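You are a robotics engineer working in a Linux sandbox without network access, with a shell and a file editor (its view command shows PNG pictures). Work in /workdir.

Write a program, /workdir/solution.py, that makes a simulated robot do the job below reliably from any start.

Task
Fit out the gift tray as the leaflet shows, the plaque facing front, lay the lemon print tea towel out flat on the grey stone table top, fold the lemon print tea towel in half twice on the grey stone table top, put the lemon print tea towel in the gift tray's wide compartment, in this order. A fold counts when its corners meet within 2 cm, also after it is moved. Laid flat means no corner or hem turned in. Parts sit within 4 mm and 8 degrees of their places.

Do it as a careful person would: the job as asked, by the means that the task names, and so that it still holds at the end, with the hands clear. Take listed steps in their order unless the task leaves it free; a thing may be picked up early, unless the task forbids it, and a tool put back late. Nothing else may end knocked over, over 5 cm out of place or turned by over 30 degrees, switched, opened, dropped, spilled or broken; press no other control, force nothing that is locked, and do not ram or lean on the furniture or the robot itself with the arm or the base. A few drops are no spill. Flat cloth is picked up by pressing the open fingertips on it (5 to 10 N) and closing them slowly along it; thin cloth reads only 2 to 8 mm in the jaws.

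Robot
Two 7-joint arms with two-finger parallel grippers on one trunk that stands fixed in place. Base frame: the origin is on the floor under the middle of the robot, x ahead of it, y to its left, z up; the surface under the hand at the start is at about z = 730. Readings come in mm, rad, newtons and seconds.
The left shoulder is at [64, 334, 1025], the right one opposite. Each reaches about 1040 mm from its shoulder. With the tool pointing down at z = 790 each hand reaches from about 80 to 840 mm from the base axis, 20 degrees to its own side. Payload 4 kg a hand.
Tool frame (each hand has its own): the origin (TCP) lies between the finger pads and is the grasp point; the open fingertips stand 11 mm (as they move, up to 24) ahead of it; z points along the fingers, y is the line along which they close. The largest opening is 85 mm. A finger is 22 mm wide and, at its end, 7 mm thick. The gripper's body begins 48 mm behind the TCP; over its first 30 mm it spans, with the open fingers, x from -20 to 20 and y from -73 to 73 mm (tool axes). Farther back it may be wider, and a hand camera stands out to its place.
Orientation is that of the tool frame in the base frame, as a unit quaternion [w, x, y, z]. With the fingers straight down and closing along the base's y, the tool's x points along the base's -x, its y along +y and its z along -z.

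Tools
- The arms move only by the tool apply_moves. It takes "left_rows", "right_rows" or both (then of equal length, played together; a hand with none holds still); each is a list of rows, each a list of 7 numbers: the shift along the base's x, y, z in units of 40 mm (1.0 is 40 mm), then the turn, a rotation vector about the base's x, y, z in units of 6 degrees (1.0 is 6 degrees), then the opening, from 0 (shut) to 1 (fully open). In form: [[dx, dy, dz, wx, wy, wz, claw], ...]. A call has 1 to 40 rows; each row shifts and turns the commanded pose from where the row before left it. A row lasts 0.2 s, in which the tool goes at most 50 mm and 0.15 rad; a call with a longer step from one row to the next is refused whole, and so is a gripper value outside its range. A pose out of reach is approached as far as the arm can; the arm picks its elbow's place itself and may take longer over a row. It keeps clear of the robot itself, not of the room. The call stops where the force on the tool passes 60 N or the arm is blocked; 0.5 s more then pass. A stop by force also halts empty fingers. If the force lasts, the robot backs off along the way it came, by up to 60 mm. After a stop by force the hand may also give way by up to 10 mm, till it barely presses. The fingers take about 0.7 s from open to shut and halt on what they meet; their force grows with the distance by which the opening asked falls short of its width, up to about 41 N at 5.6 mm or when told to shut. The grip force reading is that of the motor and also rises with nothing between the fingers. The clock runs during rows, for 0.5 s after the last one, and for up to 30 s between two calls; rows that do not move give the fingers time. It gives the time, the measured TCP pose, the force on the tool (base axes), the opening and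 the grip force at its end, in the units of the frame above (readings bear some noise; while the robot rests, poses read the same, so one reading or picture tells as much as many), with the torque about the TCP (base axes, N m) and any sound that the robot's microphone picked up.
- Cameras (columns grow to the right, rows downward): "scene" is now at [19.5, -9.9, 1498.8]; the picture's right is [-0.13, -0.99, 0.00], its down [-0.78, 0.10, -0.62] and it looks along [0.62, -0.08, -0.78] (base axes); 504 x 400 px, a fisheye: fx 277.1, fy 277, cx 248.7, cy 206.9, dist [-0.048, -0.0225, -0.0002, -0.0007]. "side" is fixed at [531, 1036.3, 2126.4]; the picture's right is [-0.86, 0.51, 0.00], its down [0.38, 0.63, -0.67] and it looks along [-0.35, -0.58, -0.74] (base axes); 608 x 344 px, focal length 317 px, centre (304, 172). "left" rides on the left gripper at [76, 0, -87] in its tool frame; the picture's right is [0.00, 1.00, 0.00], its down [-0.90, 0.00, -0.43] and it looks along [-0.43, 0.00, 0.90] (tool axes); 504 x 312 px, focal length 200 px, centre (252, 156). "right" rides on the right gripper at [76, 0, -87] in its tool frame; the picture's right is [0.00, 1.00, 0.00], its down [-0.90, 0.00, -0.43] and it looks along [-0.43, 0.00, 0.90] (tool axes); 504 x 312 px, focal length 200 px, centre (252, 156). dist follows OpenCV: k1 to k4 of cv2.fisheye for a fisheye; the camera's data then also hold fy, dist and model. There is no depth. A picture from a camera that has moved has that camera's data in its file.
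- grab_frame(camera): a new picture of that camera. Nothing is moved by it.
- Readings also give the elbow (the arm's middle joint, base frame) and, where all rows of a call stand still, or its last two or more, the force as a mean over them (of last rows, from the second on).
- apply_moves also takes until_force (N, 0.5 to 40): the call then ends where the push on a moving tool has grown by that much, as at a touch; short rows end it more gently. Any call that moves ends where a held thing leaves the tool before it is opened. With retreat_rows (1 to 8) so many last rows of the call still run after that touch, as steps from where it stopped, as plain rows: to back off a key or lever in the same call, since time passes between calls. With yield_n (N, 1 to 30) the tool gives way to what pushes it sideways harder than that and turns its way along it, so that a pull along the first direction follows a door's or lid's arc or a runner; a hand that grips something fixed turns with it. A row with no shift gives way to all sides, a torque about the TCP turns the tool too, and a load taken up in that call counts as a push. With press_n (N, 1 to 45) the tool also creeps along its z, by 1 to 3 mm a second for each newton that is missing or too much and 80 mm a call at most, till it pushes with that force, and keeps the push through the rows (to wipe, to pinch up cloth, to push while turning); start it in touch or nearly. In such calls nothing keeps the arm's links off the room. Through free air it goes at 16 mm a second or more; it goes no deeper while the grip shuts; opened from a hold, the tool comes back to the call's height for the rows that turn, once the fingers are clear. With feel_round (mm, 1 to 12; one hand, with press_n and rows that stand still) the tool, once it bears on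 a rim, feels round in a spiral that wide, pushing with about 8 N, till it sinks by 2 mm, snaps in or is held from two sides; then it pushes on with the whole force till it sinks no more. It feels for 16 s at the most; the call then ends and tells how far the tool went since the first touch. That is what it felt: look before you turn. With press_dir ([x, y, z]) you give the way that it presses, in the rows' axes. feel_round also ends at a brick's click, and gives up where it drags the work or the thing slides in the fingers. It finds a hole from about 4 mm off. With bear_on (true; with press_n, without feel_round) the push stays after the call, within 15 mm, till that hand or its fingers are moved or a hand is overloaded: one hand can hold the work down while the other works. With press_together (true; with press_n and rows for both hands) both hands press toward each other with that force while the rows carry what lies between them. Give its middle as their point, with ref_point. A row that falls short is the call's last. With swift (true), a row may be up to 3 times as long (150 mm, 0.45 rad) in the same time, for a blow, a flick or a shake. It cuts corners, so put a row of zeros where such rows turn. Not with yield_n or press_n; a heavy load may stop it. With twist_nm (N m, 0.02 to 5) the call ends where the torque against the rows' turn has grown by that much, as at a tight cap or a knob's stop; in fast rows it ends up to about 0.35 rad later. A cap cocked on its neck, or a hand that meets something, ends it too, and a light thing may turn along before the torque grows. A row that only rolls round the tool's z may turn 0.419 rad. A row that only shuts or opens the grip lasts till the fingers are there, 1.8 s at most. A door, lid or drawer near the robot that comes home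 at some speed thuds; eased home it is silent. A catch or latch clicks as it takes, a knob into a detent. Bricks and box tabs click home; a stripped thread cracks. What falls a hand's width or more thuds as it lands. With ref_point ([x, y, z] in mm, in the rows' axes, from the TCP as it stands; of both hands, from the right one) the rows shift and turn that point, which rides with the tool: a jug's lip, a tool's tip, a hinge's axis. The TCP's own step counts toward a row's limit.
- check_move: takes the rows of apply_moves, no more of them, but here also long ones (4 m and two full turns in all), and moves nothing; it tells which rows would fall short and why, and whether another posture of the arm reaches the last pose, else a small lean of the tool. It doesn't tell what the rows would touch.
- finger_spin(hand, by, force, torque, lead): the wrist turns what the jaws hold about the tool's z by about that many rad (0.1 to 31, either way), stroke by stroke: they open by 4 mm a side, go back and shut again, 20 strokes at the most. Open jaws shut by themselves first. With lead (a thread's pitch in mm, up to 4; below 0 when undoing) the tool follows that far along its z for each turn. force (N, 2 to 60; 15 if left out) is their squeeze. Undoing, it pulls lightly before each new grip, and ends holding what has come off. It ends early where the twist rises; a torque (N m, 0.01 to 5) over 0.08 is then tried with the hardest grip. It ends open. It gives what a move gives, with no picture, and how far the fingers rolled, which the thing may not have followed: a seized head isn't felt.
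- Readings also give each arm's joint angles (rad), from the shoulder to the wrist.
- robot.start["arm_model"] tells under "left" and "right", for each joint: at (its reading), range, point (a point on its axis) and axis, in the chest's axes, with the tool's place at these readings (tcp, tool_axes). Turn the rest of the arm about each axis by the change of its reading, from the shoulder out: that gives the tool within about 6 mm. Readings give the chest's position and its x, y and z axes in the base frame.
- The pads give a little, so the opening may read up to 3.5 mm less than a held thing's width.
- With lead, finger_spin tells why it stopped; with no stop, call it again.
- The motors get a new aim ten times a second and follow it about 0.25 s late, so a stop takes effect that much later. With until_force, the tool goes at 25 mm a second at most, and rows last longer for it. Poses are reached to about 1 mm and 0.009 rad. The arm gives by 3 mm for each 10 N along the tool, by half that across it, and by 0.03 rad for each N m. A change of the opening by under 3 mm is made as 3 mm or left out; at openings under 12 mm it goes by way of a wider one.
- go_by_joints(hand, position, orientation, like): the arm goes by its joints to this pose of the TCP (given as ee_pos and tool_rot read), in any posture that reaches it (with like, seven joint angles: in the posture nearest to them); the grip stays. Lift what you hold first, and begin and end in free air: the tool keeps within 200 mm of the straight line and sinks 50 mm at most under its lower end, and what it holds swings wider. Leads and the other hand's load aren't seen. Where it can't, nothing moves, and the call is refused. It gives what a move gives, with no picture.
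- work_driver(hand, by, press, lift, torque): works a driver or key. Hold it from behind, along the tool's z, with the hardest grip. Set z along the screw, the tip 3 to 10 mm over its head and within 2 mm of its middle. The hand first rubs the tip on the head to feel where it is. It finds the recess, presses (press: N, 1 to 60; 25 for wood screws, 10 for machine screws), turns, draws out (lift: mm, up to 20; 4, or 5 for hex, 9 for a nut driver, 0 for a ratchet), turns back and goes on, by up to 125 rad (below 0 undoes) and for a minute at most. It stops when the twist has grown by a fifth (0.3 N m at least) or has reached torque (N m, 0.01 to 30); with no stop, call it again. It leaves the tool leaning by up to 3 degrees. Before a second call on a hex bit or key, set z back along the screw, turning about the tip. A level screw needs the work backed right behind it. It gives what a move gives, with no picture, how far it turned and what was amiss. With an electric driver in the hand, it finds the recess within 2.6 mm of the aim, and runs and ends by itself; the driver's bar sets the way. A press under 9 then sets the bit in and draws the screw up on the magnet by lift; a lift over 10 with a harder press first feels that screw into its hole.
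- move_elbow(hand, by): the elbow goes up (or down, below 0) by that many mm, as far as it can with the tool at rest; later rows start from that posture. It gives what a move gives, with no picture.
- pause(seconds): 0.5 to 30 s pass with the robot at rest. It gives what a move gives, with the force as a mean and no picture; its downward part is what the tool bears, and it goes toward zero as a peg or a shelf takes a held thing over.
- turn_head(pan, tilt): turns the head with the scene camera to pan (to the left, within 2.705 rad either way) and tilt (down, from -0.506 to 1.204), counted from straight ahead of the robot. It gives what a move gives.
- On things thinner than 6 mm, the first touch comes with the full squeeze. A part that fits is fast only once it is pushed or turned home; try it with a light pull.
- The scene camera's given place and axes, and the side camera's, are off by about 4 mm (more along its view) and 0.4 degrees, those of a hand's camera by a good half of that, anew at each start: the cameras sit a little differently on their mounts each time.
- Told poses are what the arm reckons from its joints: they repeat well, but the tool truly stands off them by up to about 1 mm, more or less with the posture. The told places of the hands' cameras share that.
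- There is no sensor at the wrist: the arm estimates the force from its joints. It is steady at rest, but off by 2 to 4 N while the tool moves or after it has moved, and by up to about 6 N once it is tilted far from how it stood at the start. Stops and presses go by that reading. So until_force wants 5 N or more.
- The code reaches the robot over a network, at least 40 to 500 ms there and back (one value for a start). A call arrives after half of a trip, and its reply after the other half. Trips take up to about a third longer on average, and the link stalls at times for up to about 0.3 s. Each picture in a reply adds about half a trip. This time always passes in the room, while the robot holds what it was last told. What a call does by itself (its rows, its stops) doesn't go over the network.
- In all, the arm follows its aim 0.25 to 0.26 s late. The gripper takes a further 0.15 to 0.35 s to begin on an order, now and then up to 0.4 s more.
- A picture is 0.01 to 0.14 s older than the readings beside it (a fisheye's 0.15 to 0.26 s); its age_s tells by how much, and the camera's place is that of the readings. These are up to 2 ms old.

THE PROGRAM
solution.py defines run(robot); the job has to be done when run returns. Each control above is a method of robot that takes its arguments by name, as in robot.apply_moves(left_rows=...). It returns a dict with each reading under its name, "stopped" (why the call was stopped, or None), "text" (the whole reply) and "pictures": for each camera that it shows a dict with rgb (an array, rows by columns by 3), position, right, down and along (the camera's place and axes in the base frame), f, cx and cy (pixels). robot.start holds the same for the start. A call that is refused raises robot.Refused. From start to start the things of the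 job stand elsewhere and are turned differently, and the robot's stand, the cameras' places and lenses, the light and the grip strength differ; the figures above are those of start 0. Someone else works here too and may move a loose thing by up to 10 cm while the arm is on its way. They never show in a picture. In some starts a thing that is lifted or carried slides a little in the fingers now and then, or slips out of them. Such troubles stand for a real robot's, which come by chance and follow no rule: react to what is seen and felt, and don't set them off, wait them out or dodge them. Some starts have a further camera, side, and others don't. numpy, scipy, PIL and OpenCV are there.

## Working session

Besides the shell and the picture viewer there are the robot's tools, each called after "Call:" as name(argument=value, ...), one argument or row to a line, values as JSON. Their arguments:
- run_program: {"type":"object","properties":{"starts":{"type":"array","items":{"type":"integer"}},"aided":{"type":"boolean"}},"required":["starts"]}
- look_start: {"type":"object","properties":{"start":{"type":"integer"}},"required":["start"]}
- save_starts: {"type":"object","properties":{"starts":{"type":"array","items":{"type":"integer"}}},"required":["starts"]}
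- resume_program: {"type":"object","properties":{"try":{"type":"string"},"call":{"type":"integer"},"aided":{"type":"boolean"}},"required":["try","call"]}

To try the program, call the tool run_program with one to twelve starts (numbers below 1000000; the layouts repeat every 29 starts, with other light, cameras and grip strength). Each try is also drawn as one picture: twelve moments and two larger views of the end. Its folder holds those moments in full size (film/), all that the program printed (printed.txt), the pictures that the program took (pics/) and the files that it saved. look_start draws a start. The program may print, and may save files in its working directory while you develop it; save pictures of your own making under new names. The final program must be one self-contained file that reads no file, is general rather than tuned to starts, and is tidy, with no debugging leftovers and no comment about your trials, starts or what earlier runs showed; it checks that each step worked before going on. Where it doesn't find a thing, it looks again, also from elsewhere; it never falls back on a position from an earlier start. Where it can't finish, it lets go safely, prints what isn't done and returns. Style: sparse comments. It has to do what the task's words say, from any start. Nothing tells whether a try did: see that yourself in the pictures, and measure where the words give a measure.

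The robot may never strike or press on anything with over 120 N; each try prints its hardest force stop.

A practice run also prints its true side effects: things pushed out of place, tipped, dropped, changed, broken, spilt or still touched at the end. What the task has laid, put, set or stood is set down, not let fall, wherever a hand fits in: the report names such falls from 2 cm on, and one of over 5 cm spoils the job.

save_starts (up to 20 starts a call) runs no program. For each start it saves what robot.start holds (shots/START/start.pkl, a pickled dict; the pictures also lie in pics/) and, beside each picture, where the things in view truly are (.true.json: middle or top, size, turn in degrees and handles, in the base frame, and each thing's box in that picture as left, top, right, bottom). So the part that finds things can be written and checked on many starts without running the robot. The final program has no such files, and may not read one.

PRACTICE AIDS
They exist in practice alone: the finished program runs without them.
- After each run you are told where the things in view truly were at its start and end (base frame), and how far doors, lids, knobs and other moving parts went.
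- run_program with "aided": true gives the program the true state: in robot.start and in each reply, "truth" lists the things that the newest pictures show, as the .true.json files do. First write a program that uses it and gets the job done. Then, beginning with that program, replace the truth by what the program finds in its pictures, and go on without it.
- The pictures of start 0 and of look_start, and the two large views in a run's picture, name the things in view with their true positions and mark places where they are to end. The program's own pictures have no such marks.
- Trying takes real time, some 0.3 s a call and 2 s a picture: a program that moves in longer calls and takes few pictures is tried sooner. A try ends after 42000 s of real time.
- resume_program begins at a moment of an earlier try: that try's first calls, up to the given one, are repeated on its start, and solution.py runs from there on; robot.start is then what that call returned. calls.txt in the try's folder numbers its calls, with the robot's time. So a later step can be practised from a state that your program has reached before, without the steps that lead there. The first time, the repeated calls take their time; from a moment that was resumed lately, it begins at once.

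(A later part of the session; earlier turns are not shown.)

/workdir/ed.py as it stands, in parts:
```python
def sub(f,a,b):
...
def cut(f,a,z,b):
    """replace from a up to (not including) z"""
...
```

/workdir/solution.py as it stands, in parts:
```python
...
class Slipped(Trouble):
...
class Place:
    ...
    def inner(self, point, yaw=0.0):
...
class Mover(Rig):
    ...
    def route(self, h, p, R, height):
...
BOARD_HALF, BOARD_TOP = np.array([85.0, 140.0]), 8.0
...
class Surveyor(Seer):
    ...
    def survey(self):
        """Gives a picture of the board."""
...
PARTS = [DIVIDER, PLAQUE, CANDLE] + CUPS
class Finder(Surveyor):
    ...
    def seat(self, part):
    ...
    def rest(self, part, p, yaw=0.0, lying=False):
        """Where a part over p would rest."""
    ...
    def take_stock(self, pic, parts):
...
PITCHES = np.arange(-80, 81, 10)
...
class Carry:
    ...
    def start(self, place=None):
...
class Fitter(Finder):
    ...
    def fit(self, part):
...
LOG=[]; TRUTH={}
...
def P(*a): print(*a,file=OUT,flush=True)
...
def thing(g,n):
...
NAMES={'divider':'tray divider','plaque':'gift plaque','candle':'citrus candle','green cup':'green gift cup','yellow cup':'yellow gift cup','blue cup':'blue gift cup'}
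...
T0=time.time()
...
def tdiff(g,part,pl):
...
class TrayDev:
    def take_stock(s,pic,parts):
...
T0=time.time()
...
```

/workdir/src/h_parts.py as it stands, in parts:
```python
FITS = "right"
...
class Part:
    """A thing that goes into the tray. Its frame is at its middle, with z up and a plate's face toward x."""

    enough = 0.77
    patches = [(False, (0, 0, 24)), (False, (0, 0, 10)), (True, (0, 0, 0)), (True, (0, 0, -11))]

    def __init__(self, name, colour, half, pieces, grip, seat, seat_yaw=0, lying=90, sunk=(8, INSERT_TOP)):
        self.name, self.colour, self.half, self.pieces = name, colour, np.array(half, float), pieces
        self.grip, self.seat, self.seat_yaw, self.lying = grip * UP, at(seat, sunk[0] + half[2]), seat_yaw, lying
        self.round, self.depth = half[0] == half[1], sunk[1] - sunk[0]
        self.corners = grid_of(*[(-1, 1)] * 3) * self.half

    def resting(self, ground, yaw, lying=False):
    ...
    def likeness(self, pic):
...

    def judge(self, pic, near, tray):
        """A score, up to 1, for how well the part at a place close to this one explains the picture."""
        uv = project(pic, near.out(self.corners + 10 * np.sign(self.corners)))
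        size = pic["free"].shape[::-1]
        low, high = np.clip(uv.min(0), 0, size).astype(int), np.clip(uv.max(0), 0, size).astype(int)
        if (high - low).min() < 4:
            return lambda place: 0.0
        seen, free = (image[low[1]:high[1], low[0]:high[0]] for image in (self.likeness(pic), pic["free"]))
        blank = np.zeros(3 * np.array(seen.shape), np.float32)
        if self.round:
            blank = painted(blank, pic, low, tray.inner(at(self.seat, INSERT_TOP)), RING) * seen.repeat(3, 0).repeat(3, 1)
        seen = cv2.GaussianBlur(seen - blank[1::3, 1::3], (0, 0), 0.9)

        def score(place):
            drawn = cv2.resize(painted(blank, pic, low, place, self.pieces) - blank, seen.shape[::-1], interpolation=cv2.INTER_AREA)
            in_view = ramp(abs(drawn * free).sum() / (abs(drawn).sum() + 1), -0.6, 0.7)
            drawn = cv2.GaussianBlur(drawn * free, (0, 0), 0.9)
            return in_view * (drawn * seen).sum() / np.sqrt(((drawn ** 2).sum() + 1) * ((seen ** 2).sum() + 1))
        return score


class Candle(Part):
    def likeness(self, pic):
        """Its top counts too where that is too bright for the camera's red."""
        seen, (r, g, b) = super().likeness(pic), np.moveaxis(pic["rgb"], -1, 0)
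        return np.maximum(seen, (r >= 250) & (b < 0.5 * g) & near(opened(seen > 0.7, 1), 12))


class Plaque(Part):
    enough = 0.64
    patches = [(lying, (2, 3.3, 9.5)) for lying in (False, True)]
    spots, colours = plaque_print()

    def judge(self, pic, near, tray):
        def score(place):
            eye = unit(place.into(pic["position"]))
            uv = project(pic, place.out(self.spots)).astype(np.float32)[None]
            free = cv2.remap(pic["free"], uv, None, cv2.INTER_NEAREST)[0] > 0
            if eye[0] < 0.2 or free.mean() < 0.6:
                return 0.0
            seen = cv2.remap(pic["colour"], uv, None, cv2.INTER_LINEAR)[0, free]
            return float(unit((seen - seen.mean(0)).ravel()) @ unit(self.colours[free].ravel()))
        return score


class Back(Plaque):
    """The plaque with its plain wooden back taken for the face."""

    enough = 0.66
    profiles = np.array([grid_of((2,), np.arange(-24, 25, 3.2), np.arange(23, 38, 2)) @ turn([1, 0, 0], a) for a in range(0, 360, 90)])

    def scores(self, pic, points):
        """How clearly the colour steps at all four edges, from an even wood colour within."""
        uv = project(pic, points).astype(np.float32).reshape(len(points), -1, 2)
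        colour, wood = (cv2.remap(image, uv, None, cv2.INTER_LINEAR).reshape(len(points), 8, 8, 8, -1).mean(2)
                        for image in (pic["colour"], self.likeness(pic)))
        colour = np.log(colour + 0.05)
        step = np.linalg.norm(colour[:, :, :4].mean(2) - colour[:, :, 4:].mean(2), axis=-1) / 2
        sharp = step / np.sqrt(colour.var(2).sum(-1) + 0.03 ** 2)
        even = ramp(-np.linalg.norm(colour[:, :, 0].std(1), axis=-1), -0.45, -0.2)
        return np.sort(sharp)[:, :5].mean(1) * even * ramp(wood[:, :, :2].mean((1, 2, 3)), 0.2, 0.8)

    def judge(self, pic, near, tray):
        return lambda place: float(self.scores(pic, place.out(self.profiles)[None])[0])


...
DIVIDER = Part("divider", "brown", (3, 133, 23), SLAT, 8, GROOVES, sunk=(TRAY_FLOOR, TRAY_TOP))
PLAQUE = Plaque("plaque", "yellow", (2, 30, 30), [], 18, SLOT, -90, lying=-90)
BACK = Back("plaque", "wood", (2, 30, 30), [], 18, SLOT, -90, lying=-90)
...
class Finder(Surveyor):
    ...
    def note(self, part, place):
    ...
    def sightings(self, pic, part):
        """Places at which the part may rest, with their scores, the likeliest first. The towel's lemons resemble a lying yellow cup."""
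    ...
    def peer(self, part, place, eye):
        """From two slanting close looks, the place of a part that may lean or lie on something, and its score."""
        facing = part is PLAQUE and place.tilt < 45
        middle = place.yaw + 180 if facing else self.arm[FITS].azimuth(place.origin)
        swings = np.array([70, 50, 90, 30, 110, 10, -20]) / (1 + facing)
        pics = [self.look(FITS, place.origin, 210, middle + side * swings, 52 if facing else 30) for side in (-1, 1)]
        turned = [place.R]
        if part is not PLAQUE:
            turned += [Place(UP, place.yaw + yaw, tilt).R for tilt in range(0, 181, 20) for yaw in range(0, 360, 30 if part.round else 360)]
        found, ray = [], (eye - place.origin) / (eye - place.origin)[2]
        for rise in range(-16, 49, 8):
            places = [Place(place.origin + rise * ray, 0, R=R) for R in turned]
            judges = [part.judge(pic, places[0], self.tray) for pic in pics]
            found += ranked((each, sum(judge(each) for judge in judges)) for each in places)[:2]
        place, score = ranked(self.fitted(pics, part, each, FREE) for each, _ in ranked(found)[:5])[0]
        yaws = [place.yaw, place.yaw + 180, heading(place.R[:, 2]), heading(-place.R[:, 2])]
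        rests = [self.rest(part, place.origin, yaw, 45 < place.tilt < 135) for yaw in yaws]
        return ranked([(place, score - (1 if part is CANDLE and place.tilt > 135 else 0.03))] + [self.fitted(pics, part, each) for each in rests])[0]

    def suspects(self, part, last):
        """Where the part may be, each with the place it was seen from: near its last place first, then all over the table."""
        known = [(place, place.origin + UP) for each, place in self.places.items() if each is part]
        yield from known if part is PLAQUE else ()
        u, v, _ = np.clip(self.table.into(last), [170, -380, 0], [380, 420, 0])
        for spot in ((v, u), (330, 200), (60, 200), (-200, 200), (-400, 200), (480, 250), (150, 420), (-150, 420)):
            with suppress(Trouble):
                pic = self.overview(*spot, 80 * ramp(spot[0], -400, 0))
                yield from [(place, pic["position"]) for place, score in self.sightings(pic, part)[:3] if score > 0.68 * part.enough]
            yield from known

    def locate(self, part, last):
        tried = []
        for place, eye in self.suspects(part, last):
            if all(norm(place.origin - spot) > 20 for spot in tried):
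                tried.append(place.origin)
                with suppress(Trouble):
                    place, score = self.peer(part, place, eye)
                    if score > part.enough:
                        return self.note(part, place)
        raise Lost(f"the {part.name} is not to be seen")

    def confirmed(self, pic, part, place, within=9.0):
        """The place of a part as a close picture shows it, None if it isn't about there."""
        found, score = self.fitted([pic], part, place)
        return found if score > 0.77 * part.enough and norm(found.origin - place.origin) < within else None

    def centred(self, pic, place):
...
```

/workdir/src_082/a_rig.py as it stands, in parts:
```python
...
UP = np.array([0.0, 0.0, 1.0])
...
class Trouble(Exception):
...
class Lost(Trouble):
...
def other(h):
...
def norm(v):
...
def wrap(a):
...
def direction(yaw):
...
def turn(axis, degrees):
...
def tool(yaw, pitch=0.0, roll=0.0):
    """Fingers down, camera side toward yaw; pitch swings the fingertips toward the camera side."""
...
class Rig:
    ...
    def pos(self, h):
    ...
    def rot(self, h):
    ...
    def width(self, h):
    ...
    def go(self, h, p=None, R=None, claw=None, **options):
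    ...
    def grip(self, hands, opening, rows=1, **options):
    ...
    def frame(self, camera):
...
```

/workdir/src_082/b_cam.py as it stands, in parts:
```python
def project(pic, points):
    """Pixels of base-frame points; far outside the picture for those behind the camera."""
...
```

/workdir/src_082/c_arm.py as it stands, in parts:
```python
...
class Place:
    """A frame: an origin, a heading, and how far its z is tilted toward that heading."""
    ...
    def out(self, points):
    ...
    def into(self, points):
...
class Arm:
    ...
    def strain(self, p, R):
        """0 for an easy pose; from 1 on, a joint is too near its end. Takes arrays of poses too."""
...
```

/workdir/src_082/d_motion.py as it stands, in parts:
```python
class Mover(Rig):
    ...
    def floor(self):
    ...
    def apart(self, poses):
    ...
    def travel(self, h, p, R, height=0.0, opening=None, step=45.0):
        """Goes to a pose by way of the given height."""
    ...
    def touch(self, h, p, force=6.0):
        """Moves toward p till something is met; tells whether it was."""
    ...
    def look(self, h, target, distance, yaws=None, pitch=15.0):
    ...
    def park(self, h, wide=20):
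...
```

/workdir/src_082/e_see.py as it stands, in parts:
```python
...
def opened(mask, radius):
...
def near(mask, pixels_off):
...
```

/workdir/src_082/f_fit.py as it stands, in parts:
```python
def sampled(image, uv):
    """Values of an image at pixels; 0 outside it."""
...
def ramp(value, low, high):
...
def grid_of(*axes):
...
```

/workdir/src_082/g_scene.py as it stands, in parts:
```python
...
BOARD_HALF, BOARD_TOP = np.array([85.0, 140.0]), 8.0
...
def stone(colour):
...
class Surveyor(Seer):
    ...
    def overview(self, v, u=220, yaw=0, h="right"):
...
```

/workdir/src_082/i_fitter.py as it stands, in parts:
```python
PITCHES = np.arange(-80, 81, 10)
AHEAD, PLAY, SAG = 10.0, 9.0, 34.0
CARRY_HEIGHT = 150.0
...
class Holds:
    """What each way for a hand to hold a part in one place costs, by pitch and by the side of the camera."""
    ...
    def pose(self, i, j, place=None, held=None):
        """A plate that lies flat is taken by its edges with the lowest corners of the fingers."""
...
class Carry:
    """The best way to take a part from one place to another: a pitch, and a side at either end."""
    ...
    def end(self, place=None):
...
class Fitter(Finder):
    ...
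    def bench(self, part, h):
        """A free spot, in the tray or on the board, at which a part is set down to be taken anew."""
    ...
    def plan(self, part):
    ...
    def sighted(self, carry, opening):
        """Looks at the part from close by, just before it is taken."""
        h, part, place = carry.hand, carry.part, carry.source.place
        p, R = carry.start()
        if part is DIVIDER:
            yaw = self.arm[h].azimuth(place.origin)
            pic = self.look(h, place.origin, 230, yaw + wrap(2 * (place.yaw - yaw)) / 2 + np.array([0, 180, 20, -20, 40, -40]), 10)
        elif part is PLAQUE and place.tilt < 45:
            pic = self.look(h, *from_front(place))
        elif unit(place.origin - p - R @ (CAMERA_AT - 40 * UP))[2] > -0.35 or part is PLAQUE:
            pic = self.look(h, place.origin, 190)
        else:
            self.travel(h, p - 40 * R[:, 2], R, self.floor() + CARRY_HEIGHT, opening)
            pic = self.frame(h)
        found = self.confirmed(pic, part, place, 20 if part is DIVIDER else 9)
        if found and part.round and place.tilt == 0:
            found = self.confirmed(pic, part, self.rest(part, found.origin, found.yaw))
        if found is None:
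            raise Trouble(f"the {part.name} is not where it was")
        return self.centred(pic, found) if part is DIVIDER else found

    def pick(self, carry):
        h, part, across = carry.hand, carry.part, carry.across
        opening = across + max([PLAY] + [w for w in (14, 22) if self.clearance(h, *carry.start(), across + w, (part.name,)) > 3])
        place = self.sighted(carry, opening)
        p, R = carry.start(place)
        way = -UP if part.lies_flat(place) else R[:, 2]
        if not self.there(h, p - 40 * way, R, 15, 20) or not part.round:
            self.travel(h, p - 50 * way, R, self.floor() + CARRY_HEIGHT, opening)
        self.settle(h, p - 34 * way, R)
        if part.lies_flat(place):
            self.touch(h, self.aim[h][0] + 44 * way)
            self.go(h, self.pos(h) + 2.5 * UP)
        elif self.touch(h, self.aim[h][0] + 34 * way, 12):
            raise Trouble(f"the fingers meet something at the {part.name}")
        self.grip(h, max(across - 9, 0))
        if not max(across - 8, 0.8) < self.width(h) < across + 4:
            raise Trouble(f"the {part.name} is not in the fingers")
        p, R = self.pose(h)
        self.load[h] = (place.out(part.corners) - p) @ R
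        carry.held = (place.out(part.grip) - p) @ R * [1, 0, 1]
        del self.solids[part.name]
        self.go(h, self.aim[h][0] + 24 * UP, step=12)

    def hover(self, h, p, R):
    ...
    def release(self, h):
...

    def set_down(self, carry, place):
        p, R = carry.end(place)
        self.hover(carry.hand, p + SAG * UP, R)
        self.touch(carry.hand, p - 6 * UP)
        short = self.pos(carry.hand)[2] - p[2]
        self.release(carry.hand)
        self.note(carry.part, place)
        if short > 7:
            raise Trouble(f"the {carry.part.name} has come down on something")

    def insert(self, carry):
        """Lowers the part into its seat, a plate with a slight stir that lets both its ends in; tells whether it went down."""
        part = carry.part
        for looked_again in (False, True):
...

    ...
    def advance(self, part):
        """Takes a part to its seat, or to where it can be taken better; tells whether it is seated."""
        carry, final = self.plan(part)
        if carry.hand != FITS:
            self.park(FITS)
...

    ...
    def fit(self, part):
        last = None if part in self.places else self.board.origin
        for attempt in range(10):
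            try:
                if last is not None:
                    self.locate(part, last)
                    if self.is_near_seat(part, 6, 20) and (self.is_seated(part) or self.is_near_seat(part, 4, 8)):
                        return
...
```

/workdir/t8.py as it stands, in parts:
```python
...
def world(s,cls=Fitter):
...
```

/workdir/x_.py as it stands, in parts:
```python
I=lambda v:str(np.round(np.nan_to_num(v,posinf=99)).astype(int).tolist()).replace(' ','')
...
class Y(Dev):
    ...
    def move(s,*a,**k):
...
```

```bash
cd /workdir && cat > e1.py <<'E'
from ed import *
f='src/h_parts.py'
cut(f,'''    enough = 0.66
''','''    def judge(self, pic, near, tray):
        return lambda place: float(''','''    enough = 0.66
    profiles = np.array([grid_of((2,), np.arange(-24, 25, 3.2), (8, 16, 23, 26.5, 29, 31, 33.5, 37)) @ turn([1, 0, 0], a) for a in range(0, 360, 90)])

    def scores(self, pic, points):
        """How sharply the colour steps at all four edges, from an even wood colour within."""
        uv = project(pic, points).astype(np.float32).reshape(len(points), -1, 2)
        colour, wood = (cv2.remap(image, uv, None, cv2.INTER_LINEAR).reshape(len(points), 8, 8, 8, -1) for image in (pic["colour"], self.likeness(pic)))
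        colour = np.log(colour + 0.05)
        step = np.linalg.norm(np.array([0, 0, 0.2, -0.5, -0.2, 0.2, 0.5, -0.2]) @ colour.mean(2), axis=-1)
        sharp = np.minimum(step / np.sqrt(colour[..., 2:, :].var((2, 3)).sum(-1) + 0.03 ** 2), 1)
        even = ramp(-colour[..., :3, :].std((1, 2, 3)).mean(-1), -0.14, -0.07)
        return np.sort(sharp)[:, :5].mean(1) * even * ramp(wood[..., :3, 0].mean((1, 2, 3)), 0.2, 0.8)

''')
sub(f,'near(opened(seen > 0.7, 1), 12)','near(opened(seen > 0.7, 2), 12)')
E
cat ed.py; python3 e1.py; grep -n -A3 "def judge" src/h_parts.py | tail -n 6; python3 t72.py
```

```text
def sub(f,a,b):
    f='/workdir/'+f; t=open(f).read(); assert t.count(a)==1,(f,a,t.count(a)); open(f,'w').write(t.replace(a,b))
def cut(f,a,z,b):
    """replace from a up to (not including) z"""
    f='/workdir/'+f; t=open(f).read(); assert t.count(a)==1,(f,a,t.count(a)); i=t.index(a); j=t.index(z,i+len(a)) if z else len(t); open(f,'w').write(t[:i]+b+t[j:])
106-            uv = project(pic, place.out(self.spots)).astype(np.float32)[None]
--
131:    def judge(self, pic, near, tray):
132-        return lambda place: float(self.scores(pic, place.out(self.profiles)[None])[0])
133-
134-

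 195 plaque: c13 0.48 X | c53 0.53 X | c77 0.91 e1.1 y0| c100 0.49 X | c121 0.70 e2.8 y1| c142 0.50 X | c144 0.39 X | c154 0.65 e2.0 y-0| 
 198 plaque: c120 0.41 X | c163 0.77 e1.1 y0| c197 0.38 X | c205 0.84 e0.8 y0| c212 0.64 e1.1 y1| 
 197 candle: c13 0.98 e1.2 | c20 0.73 X | c24 0.70 X | c29 0.75 X | c34 0.63 X | c36 0.95 e1.6 | c46 0.62 X | c55 0.64 X | c58 0.92 e2.3 | c63 0.44 X | c84 0.67 X | c96 0.58 X | c107 0.62 X | c110 0.95 e1.4 | c112 0.99 e1.2 | c120 0.91 e2.4 | c125 0.82 e3.0 | c127 0.90 e2.5 | c129 0.90 e2.6 | c133 0.48 X | c135 0.46 X | c139 0.98 e10.0 | c141 0.58 X | c146 0.85 X | c151 0.58 X | c154 0.77 X | c161 0.85 X | 
 197 plaque: 
 199 plaque: 0.003201723098754883
```

```bash
cd /workdir && cat > e1.py <<'E'
from ed import *
f='src/h_parts.py'
sub(f,'near(opened(seen > 0.7, 2), 12)','near(opened(seen > 0.7, 1), 12)')
sub(f,'''        if part is not PLAQUE:
            turned += [Place(''','''        if isinstance(part, Plaque):
            turned += [turn(axis, degrees) @ place.R for axis in place.R.T[1:] for degrees in (-45, -22, 22, 45)]
        else:
            turned += [Place(''')
cut(f,'''    def suspects(self, part, last):''','''    def confirmed(''','''    def suspects(self, part, last):
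        """How and where the part may show, and whence it was seen: near its last place first, then all over the table."""
        known = [(part, place, place.origin + UP) for each, place in self.places.items() if each is part]
        yield from (each for each in known if part is PLAQUE and norm(each[1].origin - last) < 150)
        u, v, _ = np.clip(self.table.into(last), [170, -380, 0], [380, 420, 0])
        for spot in ((v, u), (330, 200), (60, 200), (-200, 200), (-400, 200), (480, 250), (150, 420), (-150, 420)):
            with suppress(Trouble):
                pic = self.overview(*spot, 80 * ramp(spot[0], -400, 0))
                for side in (PLAQUE, BACK) if part is PLAQUE else (part,):
                    yield from [(side, place, pic["position"]) for place, score in self.sightings(pic, side)[:3] if score > side.faint]
            yield from known

    def locate(self, part, last):
        """Gives the part, or its back if that is what shows."""
        tried = []
        for side, place, eye in self.suspects(part, last):
            if all(norm(place.origin - spot) > 20 for each, spot in tried if each is side):
                tried.append((side, place.origin))
                with suppress(Trouble):
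                    place, score = self.peer(side, place, eye)
                    unmoved = side is part and part in self.places and norm(place.origin - self.places[part].origin) < 6
                    if score > side.enough * (0.8 if unmoved else 1):
                        self.note(side, place)
                        return side
        raise Lost(f"the {part.name} is not to be seen")

''')
sub(f,'    enough = 0.77\n','    faint, enough = 0.52, 0.77\n')
sub(f,'    enough = 0.64\n','    faint, enough = 0.44, 0.64\n')
sub(f,'    enough = 0.66\n','    faint, enough = 0.42, 0.62\n')
f='src/i_fitter.py'
sub(f,'''> -0.35 or part is PLAQUE:''','''> -0.35 or not part.round:''')
sub(f,'''    def insert(self, carry):''','''    def topple(self):
        """The plaque that lies on its face is stood on an edge, a little past upright, so that it tips onto its back."""
        place, spot = self.places[BACK], self.bench(PLAQUE, FITS) + BACK.half[2] * UP
        sources = [Holds(self, BACK, Place(place.origin, 0, R=turn(place.R[:, 0], a) @ place.R)) for a in range(0, 360, 90)]
        targets = [Holds(self, BACK, Place(spot - 25 * direction(yaw), yaw, 14)) for yaw in range(0, 360, 30)]
        carry = min((Carry(source, target) for source in sources for target in targets), key=lambda carry: carry.cost)
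        if carry.cost == np.inf:
            raise Trouble("the plaque cannot be turned over")
        self.pick(carry)
        self.set_down(carry, carry.target.place)

    def take_by_edges(self):
        """Takes the divider that lies flat off its middle, on the side where it lies freer."""
        place, options = self.places[DIVIDER], []
        up, pic = place.R[:, 0] * np.sign(place.R[2, 0]), self.look(FITS, place.origin, 300)
        for along, shift in product((place.R[:, 1], -place.R[:, 1]), (OFF_MIDDLE, -OFF_MIDDLE)):
            p, R = place.origin + shift * along + 14 * up, np.c_[along, np.cross(along, up), -up]
            beside = project(pic, p + grid_of((-10, 10), (-36, -29, 29, 36), (14,)) @ R.T)
            options.append((self.cost(FITS, p, R, 62, (DIVIDER.name, "board"), (8, 80), 5) - 3 * sampled(stone(pic["colour"]), beside).mean(), p, R))
        cost, p, R = min(options, key=lambda option: option[0])
        if cost == np.inf:
            raise Trouble("the divider cannot be reached")
        self.travel(FITS, p + 40 * up, R, self.floor() + CARRY_HEIGHT, 62)
        if self.touch(FITS, p - 8 * up):
            self.go(FITS, self.pos(FITS) + 4 * up)
        self.close_on(FITS, DIVIDER, place, 2 * DIVIDER.half[2])

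    def hand_over(self):
        """The other hand takes the divider by its faces and stands it beside the board."""
        h, place = other(FITS), DIVIDER.resting(self.board.out([BOARD_HALF[0] + 28, 0, 0]), self.board.yaw)
        self.hover(FITS, np.array([480, -20, self.floor() + 210]), tool(0, 0, 45))
        middle, R = self.pos(FITS) + self.rot(FITS) @ self.load[FITS].mean(0), tool(0, 0, -45)
        p = middle - (DIVIDER.grip[2] + AHEAD) * R[:, 2]
        self.travel(h, p - 110 * R[:, 2], R, self.floor() + CARRY_HEIGHT, 28)
        self.go(h, p - 40 * R[:, 2])
        self.touch(h, p, 12)
        self.grip(h, 0)
        if not 2 < self.width(h) < 10:
            self.release(h)
            raise Trouble("the other hand does not get the divider")
        self.load[h] = (self.pos(FITS) + self.load[FITS] @ self.rot(FITS).T - p) @ R
        self.release(FITS)
        self.park(FITS)
        side = min((90, -90), key=lambda side: abs(wrap(place.yaw + side)))
        self.lower(h, DIVIDER, place, place.out(DIVIDER.grip) + AHEAD * UP, tool(place.yaw + side))

    def insert(self, carry):''')
sub(f,'''        self.grip(h, max(across - 9, 0))
        if not max(across - 8, 0.8) < self.width(h) < across + 4:
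            raise Trouble(f"the {part.name} is not in the fingers")
        p, R = self.pose(h)
        self.load[h] = (place.out(part.corners) - p) @ R
        carry.held = (place.out(part.grip) - p) @ R * [1, 0, 1]
        del self.solids[part.name]
        self.go(h, self.aim[h][0] + 24 * UP, step=12)
''','''        carry.held = self.close_on(h, part, place, across) * [1, 0, 1]

    def close_on(self, h, part, place, across):
        """Grips a part and lifts it; gives its gripping point in the tool's frame."""
        self.grip(h, max(across - 9, 0))
        if not max(across - 8, 0.8) < self.width(h) < across + 4:
            raise Trouble(f"the {part.name} is not in the fingers")
        p, R = self.pose(h)
        self.load[h] = (place.out(part.corners) - p) @ R
        del self.solids[part.name]
        self.go(h, self.aim[h][0] + 24 * UP, step=12)
        return (place.out(part.grip) - p) @ R
''')
cut(f,'''    def set_down(self, carry, place):''','''    def topple(self):''','''    def lower(self, h, part, place, p, R):
        self.hover(h, p + SAG * UP, R)
        self.touch(h, p - 6 * UP)
        short = self.pos(h)[2] - p[2]
        self.release(h)
        self.note(part, place)
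        if short > 7:
            raise Trouble(f"the {part.name} has come down on something")

    def set_down(self, carry, place):
        self.lower(carry.hand, carry.part, place, *carry.end(place))

''')
sub(f,'AHEAD, PLAY, SAG = 10.0, 9.0, 34.0','AHEAD, PLAY, SAG, OFF_MIDDLE = 10.0, 9.0, 34.0, 88.0')
sub(f,'''        carry, final = self.plan(part)
''','''        if part is DIVIDER and abs(self.places[part].R[2, 0]) > 0.75:
            self.take_by_edges()
            self.hand_over()
            return False
        carry, final = self.plan(part)
''')
sub(f,'''                    self.locate(part, last)
                    if self.is_near''','''                    if self.locate(part, last) is BACK:
                        self.places[part] = self.places[BACK]
                        self.topple()
                        last = self.places[BACK].origin
                        continue
                    if self.is_near''')
sub(f,'for attempt in range(10):','for attempt in range(14):')
E
python3 e1.py; cat > t73.py <<'E'
from t8 import *
for s in (25,21,24,3):
    g=world(s,Packer)
    for sh in (88,-88):
        Rr=tool(0,0,45);Rl=tool(0,0,-45); pr=np.array([480,-20,940.]); mid=pr+Rr@[sh,0,18]; pl=mid-18*Rl[:,2]
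        g.claw={'left':28/85,'right':46/85}; g.now['left_gripper_width']=28; g.now['right_gripper_width']=46
        print(s,sh,Rr[:,2].round(2),g.apart({'left':(pl,Rl),'right':(pr,Rr)}).round(),g.arm['left'].strain(pl,Rl).round(2),g.arm['left'].strain(pl-110*Rl[:,2],Rl).round(2),g.arm['right'].strain(pr,Rr).round(2))
E
python3 t73.py 2>&1 | tail -n 8 | head -2; sed -n '/^class Dev/,/^def resumed/p' dev.py 2>/dev/null | grep -n "def " | tr -s ' ' | tr '\n' ' '; ls dev*.py; cat build.py; sed -n '/    def apart/,/^$/p;/    def route/,/^$/p;/    def dodged/,/^$/p' src/d_motion.py
```

```text
Traceback (most recent call last):
  File "/workdir/t73.py", line 7, in <module>
dev.py
"""build.py EXP [RUN CALL]: solution.py from src + dev wrappers; embeds the state of RUN at CALL for a resume"""
import sys,glob,pickle,base64
txt=''.join(open(f).read() for f in sorted(glob.glob('src/[a-y]_*.py')))
state=None
if len(sys.argv)>2:
    from t8 import *
    run,call=sys.argv[2],int(sys.argv[3]); s=int(run.split('start')[1].split('_')[0]); Lg=pickle.load(open(f'runs/{run}/log.pkl','rb'))[:call]
    state=next((e[2]['state'] for e in Lg[::-1] if 'state' in e[2]),None)
    if state is None:
        g=world(s%29); f=lambda p:(p.origin.tolist(),p.yaw); _,F=replay(run,Seer); o=[o for o in F if o[0]=='right'][-4]; prep(g,o)
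        state=dict(table=f(g.table),tray=f(g.tray),board=f(g.board),leaflet=f(plc(LF[s%29])),mount=[0]*6,grey={'right':g.grey['right'].tolist()})
    st=start(s%29); state['start']={k:st[k] for k in ('arm_model','chest position','left_joint angles','right_joint angles')}; state['s']=s
txt+='\nSTATE=%r\n'%(state,)
open('solution.py','w').write(txt+''.join(open(f).read() for f in ('exp_head.py','exp_tray.py','exp_towel.py',sys.argv[1])))
    def apart(self, poses):
        (a, ra), (b, rb) = (self.arm[h].balls(*poses[h], 50) for h in HANDS)
        return float((np.linalg.norm(a[:, None] - b[None], axis=-1) - ra[:, None] - rb[None]).min())

    def route(self, h, p, R, height):
        p0, R0 = self.aim[h]
        a, b = (at(p0, max(p0[2], height)), R0), (at(p, max(p[2], height)), R)
        fine, kept = self.arm[h].between(a, b) + [b], [a]
        for pose, (q, S) in zip(fine, fine[1:]):
            if norm(q - kept[-1][0]) > 44 or np.degrees(norm(rotvec(S @ kept[-1][1].T))) > 7.9:
                kept.append(pose)
        return [a] + [self.dodged(h, *pose) for pose in kept[1:]] + [b, (np.asarray(p, float), R)]

    def dodged(self, h, p, R):
        """A pose on the way, shifted off the wall and the leaflet as far as is needed."""
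        low = [name for name in self.solids if name not in ("room", "leaflet")]
        for shift in sorted(((u, v, 0) for u in range(-120, 61, 20) for v in range(0, 221, 20)), key=norm):
            q = p + self.table.R @ shift
            if self.clearance(h, q, R, JAW, low, self.load.get(h)) > 18 and (not any(shift) or self.arm[h].strain(q, R) < 1):
                return q, R
        return p, R
```

```bash
cd /workdir && sed -i 's/g.apart({.left.:(pl,Rl),.right.:(pr,Rr)}).round()/round(g.apart({"left":(pl,Rl),"right":(pr,Rr)}))/' t73.py; python3 t73.py 2>&1 | head -2; cat exp_tray.py; grep -n "def thing" -A4 exp_head.py; cat tt.sh
```

```text
25 88 [ 0.    0.71 -0.71] 49 0.0 0.0 0.01
25 -88 [ 0.    0.71 -0.71] 49 0.23 0.0 0.01
def tdiff(g,part,pl):
    o=thing(g,NAMES[part.name])
    if pl is None or o is None: return None
    d=pl.into(o['centre']) if not part.round else np.array(o['centre'])-pl.origin
    return '%s%s'%(L(d),' tilt%d/%.0f'%(o['tilt'],pl.tilt) if o['tilt']>2 or pl.tilt>2 else '')
def tag(*t): LOG[-1][2]['tag']=tuple((x.origin,x.R) if isinstance(x,Place) else x for x in t)
class TrayDev:
    def take_stock(s,pic,parts):
        LOG[-1][2]['mount']=s.mount; super().take_stock(pic,parts); bad=[p.name for p in parts if p not in s.places or thing(s,NAMES[p.name]) and norm(s.places[p].origin-thing(s,NAMES[p.name])['centre'])>5]
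        if bad: P('stock',bad)
    def plan(s,part):
        c,f=super().plan(part); P(part.name,c.hand[0],'cost %.1f'%c.cost,PITCHES[c.pitch],'w%.0f'%c.across,'seat' if f else 'bench%.0f'%c.target.place.tilt,'c%d'%len(LOG)); return c,f
    def confirmed(s,pic,part,place,*a):
        tag('near',part.name,place); r=super().confirmed(pic,part,place,*a)
        if r is None: f,sc=s.fitted([pic],part,place); P('    unconfirmed %.2f'%sc,L(f.origin-place.origin),'true',tdiff(s,part,place))
        return r
    def sighted(s,c,o):
        r=super().sighted(c,o); P('    see',tdiff(s,c.part,r)); return r
    def insert(s,c):
        n=len(LOG); r=super().insert(c); P('    down',r,L(s.pos('right')[2]-c.end()[0][2]),[k for e in LOG[n:] for k in('press_n','feel_round') if k in e[1]]); return r
    def is_seated(s,part):
        r=super().is_seated(part); tag('after',part.name); o=thing(s,NAMES[part.name])
        P('    seated',r,*((L(plc(thing(s,'wooden gift')).into(o['centre'])-part.seat),o['tilt']) if o else ())); return r
    def peer(s,part,place,eye):
        r=super().peer(part,place,eye); tag('peer',part.name,place,eye); P('    peer %.2f'%r[1],tdiff(s,part,r[0])); return r
    def advance(s,part):
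        try: return super().advance(part)
        except Trouble as e: P('    TROUBLE',str(e)[4:],'c%d'%len(LOG),L(s.table.into(s.pos('right')),0),s.width('right')); raise
15:def thing(g,n):
16-    for o in g.robot.start.get('truth') or []: TRUTH.setdefault(o['name'],o)
17-    for t in TRUTH.values():
18-        if n in t['name']: return t
19-NAMES={'divider':'tray divider','plaque':'gift plaque','candle':'citrus candle','green cup':'green gift cup','yellow cup':'yellow gift cup','blue cup':'blue gift cup'}
for d in runs/$1_start*; do echo "== ${d#*start}: $(grep -E 'TROUBLE|FAILED|DONE|Trace|Error|MISS|unconfirmed|stock|  !' $d/out.txt | sed 's/; the commanded.*//; s/stopped in row//' | cut -c1-110 | tr '\n' '|' | tr -s ' ')"; done
```

```bash
cd /workdir && cat > x36.py <<'E'

class Z(Y):
    drop=False
    def hover(s,h,p,R):
        if s.drop:
            s.drop=False; way=s.route(h,p,R,s.floor()+CARRY_HEIGHT); k=max(int(s.rng.uniform(.05,.85)*len(way))-2,1); c=s.claw[h]
            with suppress(Slipped): s.move({h:[(*w,c) for w in way[:k]]+[(*w,min(c+.4,1)) for w in way[k:min(k+5,len(way)-1)]]})
            raise Slipped('DROPPED')
        super().hover(h,p,R)
    def locate(s,part,last):
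        r=super().locate(part,last); o=thing(s,NAMES[part.name]); P('  located',type(r).__name__,I(s.table.into(o['centre'])),'tray',I(s.tray.into(o['centre'])),'c%d'%len(LOG)); return r
    def topple(s):
        try: super().topple(); P('  toppled c%d'%len(LOG))
        except Trouble as e: P('    TROUBLE topple',e,'c%d'%len(LOG)); raise
    def hand_over(s):
        P('  edges',s.width('right'),'c%d'%len(LOG)); super().hand_over(); P('  handed',tdiff(s,DIVIDER,s.places[DIVIDER]),'c%d'%len(LOG))
    def clear_hands(s):
        super().clear_hands()
        if time.time()-T0>s.limit: raise Lost('late')
@guarded
def run(robot):
    g=Z(robot); g.rng=np.random.default_rng(int(robot.start['pictures']['scene']['rgb'].sum()))
    pic=g.survey(); g.note(DIVIDER, g.board.inner([60, 0, BOARD_TOP + 23])); g.note(PLAQUE, g.board.inner([-27.6, 121.5, BOARD_TOP + 30], -90)); g.take_stock(pic,PARTS)
    for part,g.limit in ((DIVIDER,420),(PLAQUE,900)):
        g.drop=True
        try: g.fit(part); P('DONE',part.name,'r=%.0f'%(time.time()-T0))
        except Trouble as e: P('FAILED',e,'c=%d'%len(LOG))
E
cat xy.py x36.py > x_.py && python3 build.py x_.py && python3 -m pyflakes solution.py 2>/dev/null | head; python3 - <<'E'
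from t8 import *
import time
g=world(24,Packer); g.note(DIVIDER,g.seat(DIVIDER))
for p in (g.tray.out([6,46,0]),g.table.out([440,-340,0]),g.table.out([100,250,0])):
    place=g.rest(BACK,p,15,True); g.note(BACK,place); t=time.time()
    g.pick=lambda c:print(c.cost,PITCHES[c.pitch],c.across,c.start()[1][:,2].round(2),c.end()[1][:,2].round(2),time.time()-t); g.set_down=lambda *a:0
    try: g.topple()
    except Trouble as e: print(e)
E
```

```text
4.799983690477606 -40 60.0 [ 0.2  -0.74 -0.64] [-0.7  -0.4  -0.59] 0.7251172065734863
4.814938035979313 -40 60.0 [ 0.74  0.2  -0.64] [-0.7  -0.4  -0.59] 0.7058532238006592
4.66130598850329 40 60.0 [-0.2   0.74 -0.64] [ 0.4  -0.7  -0.59] 0.7107539176940918
```

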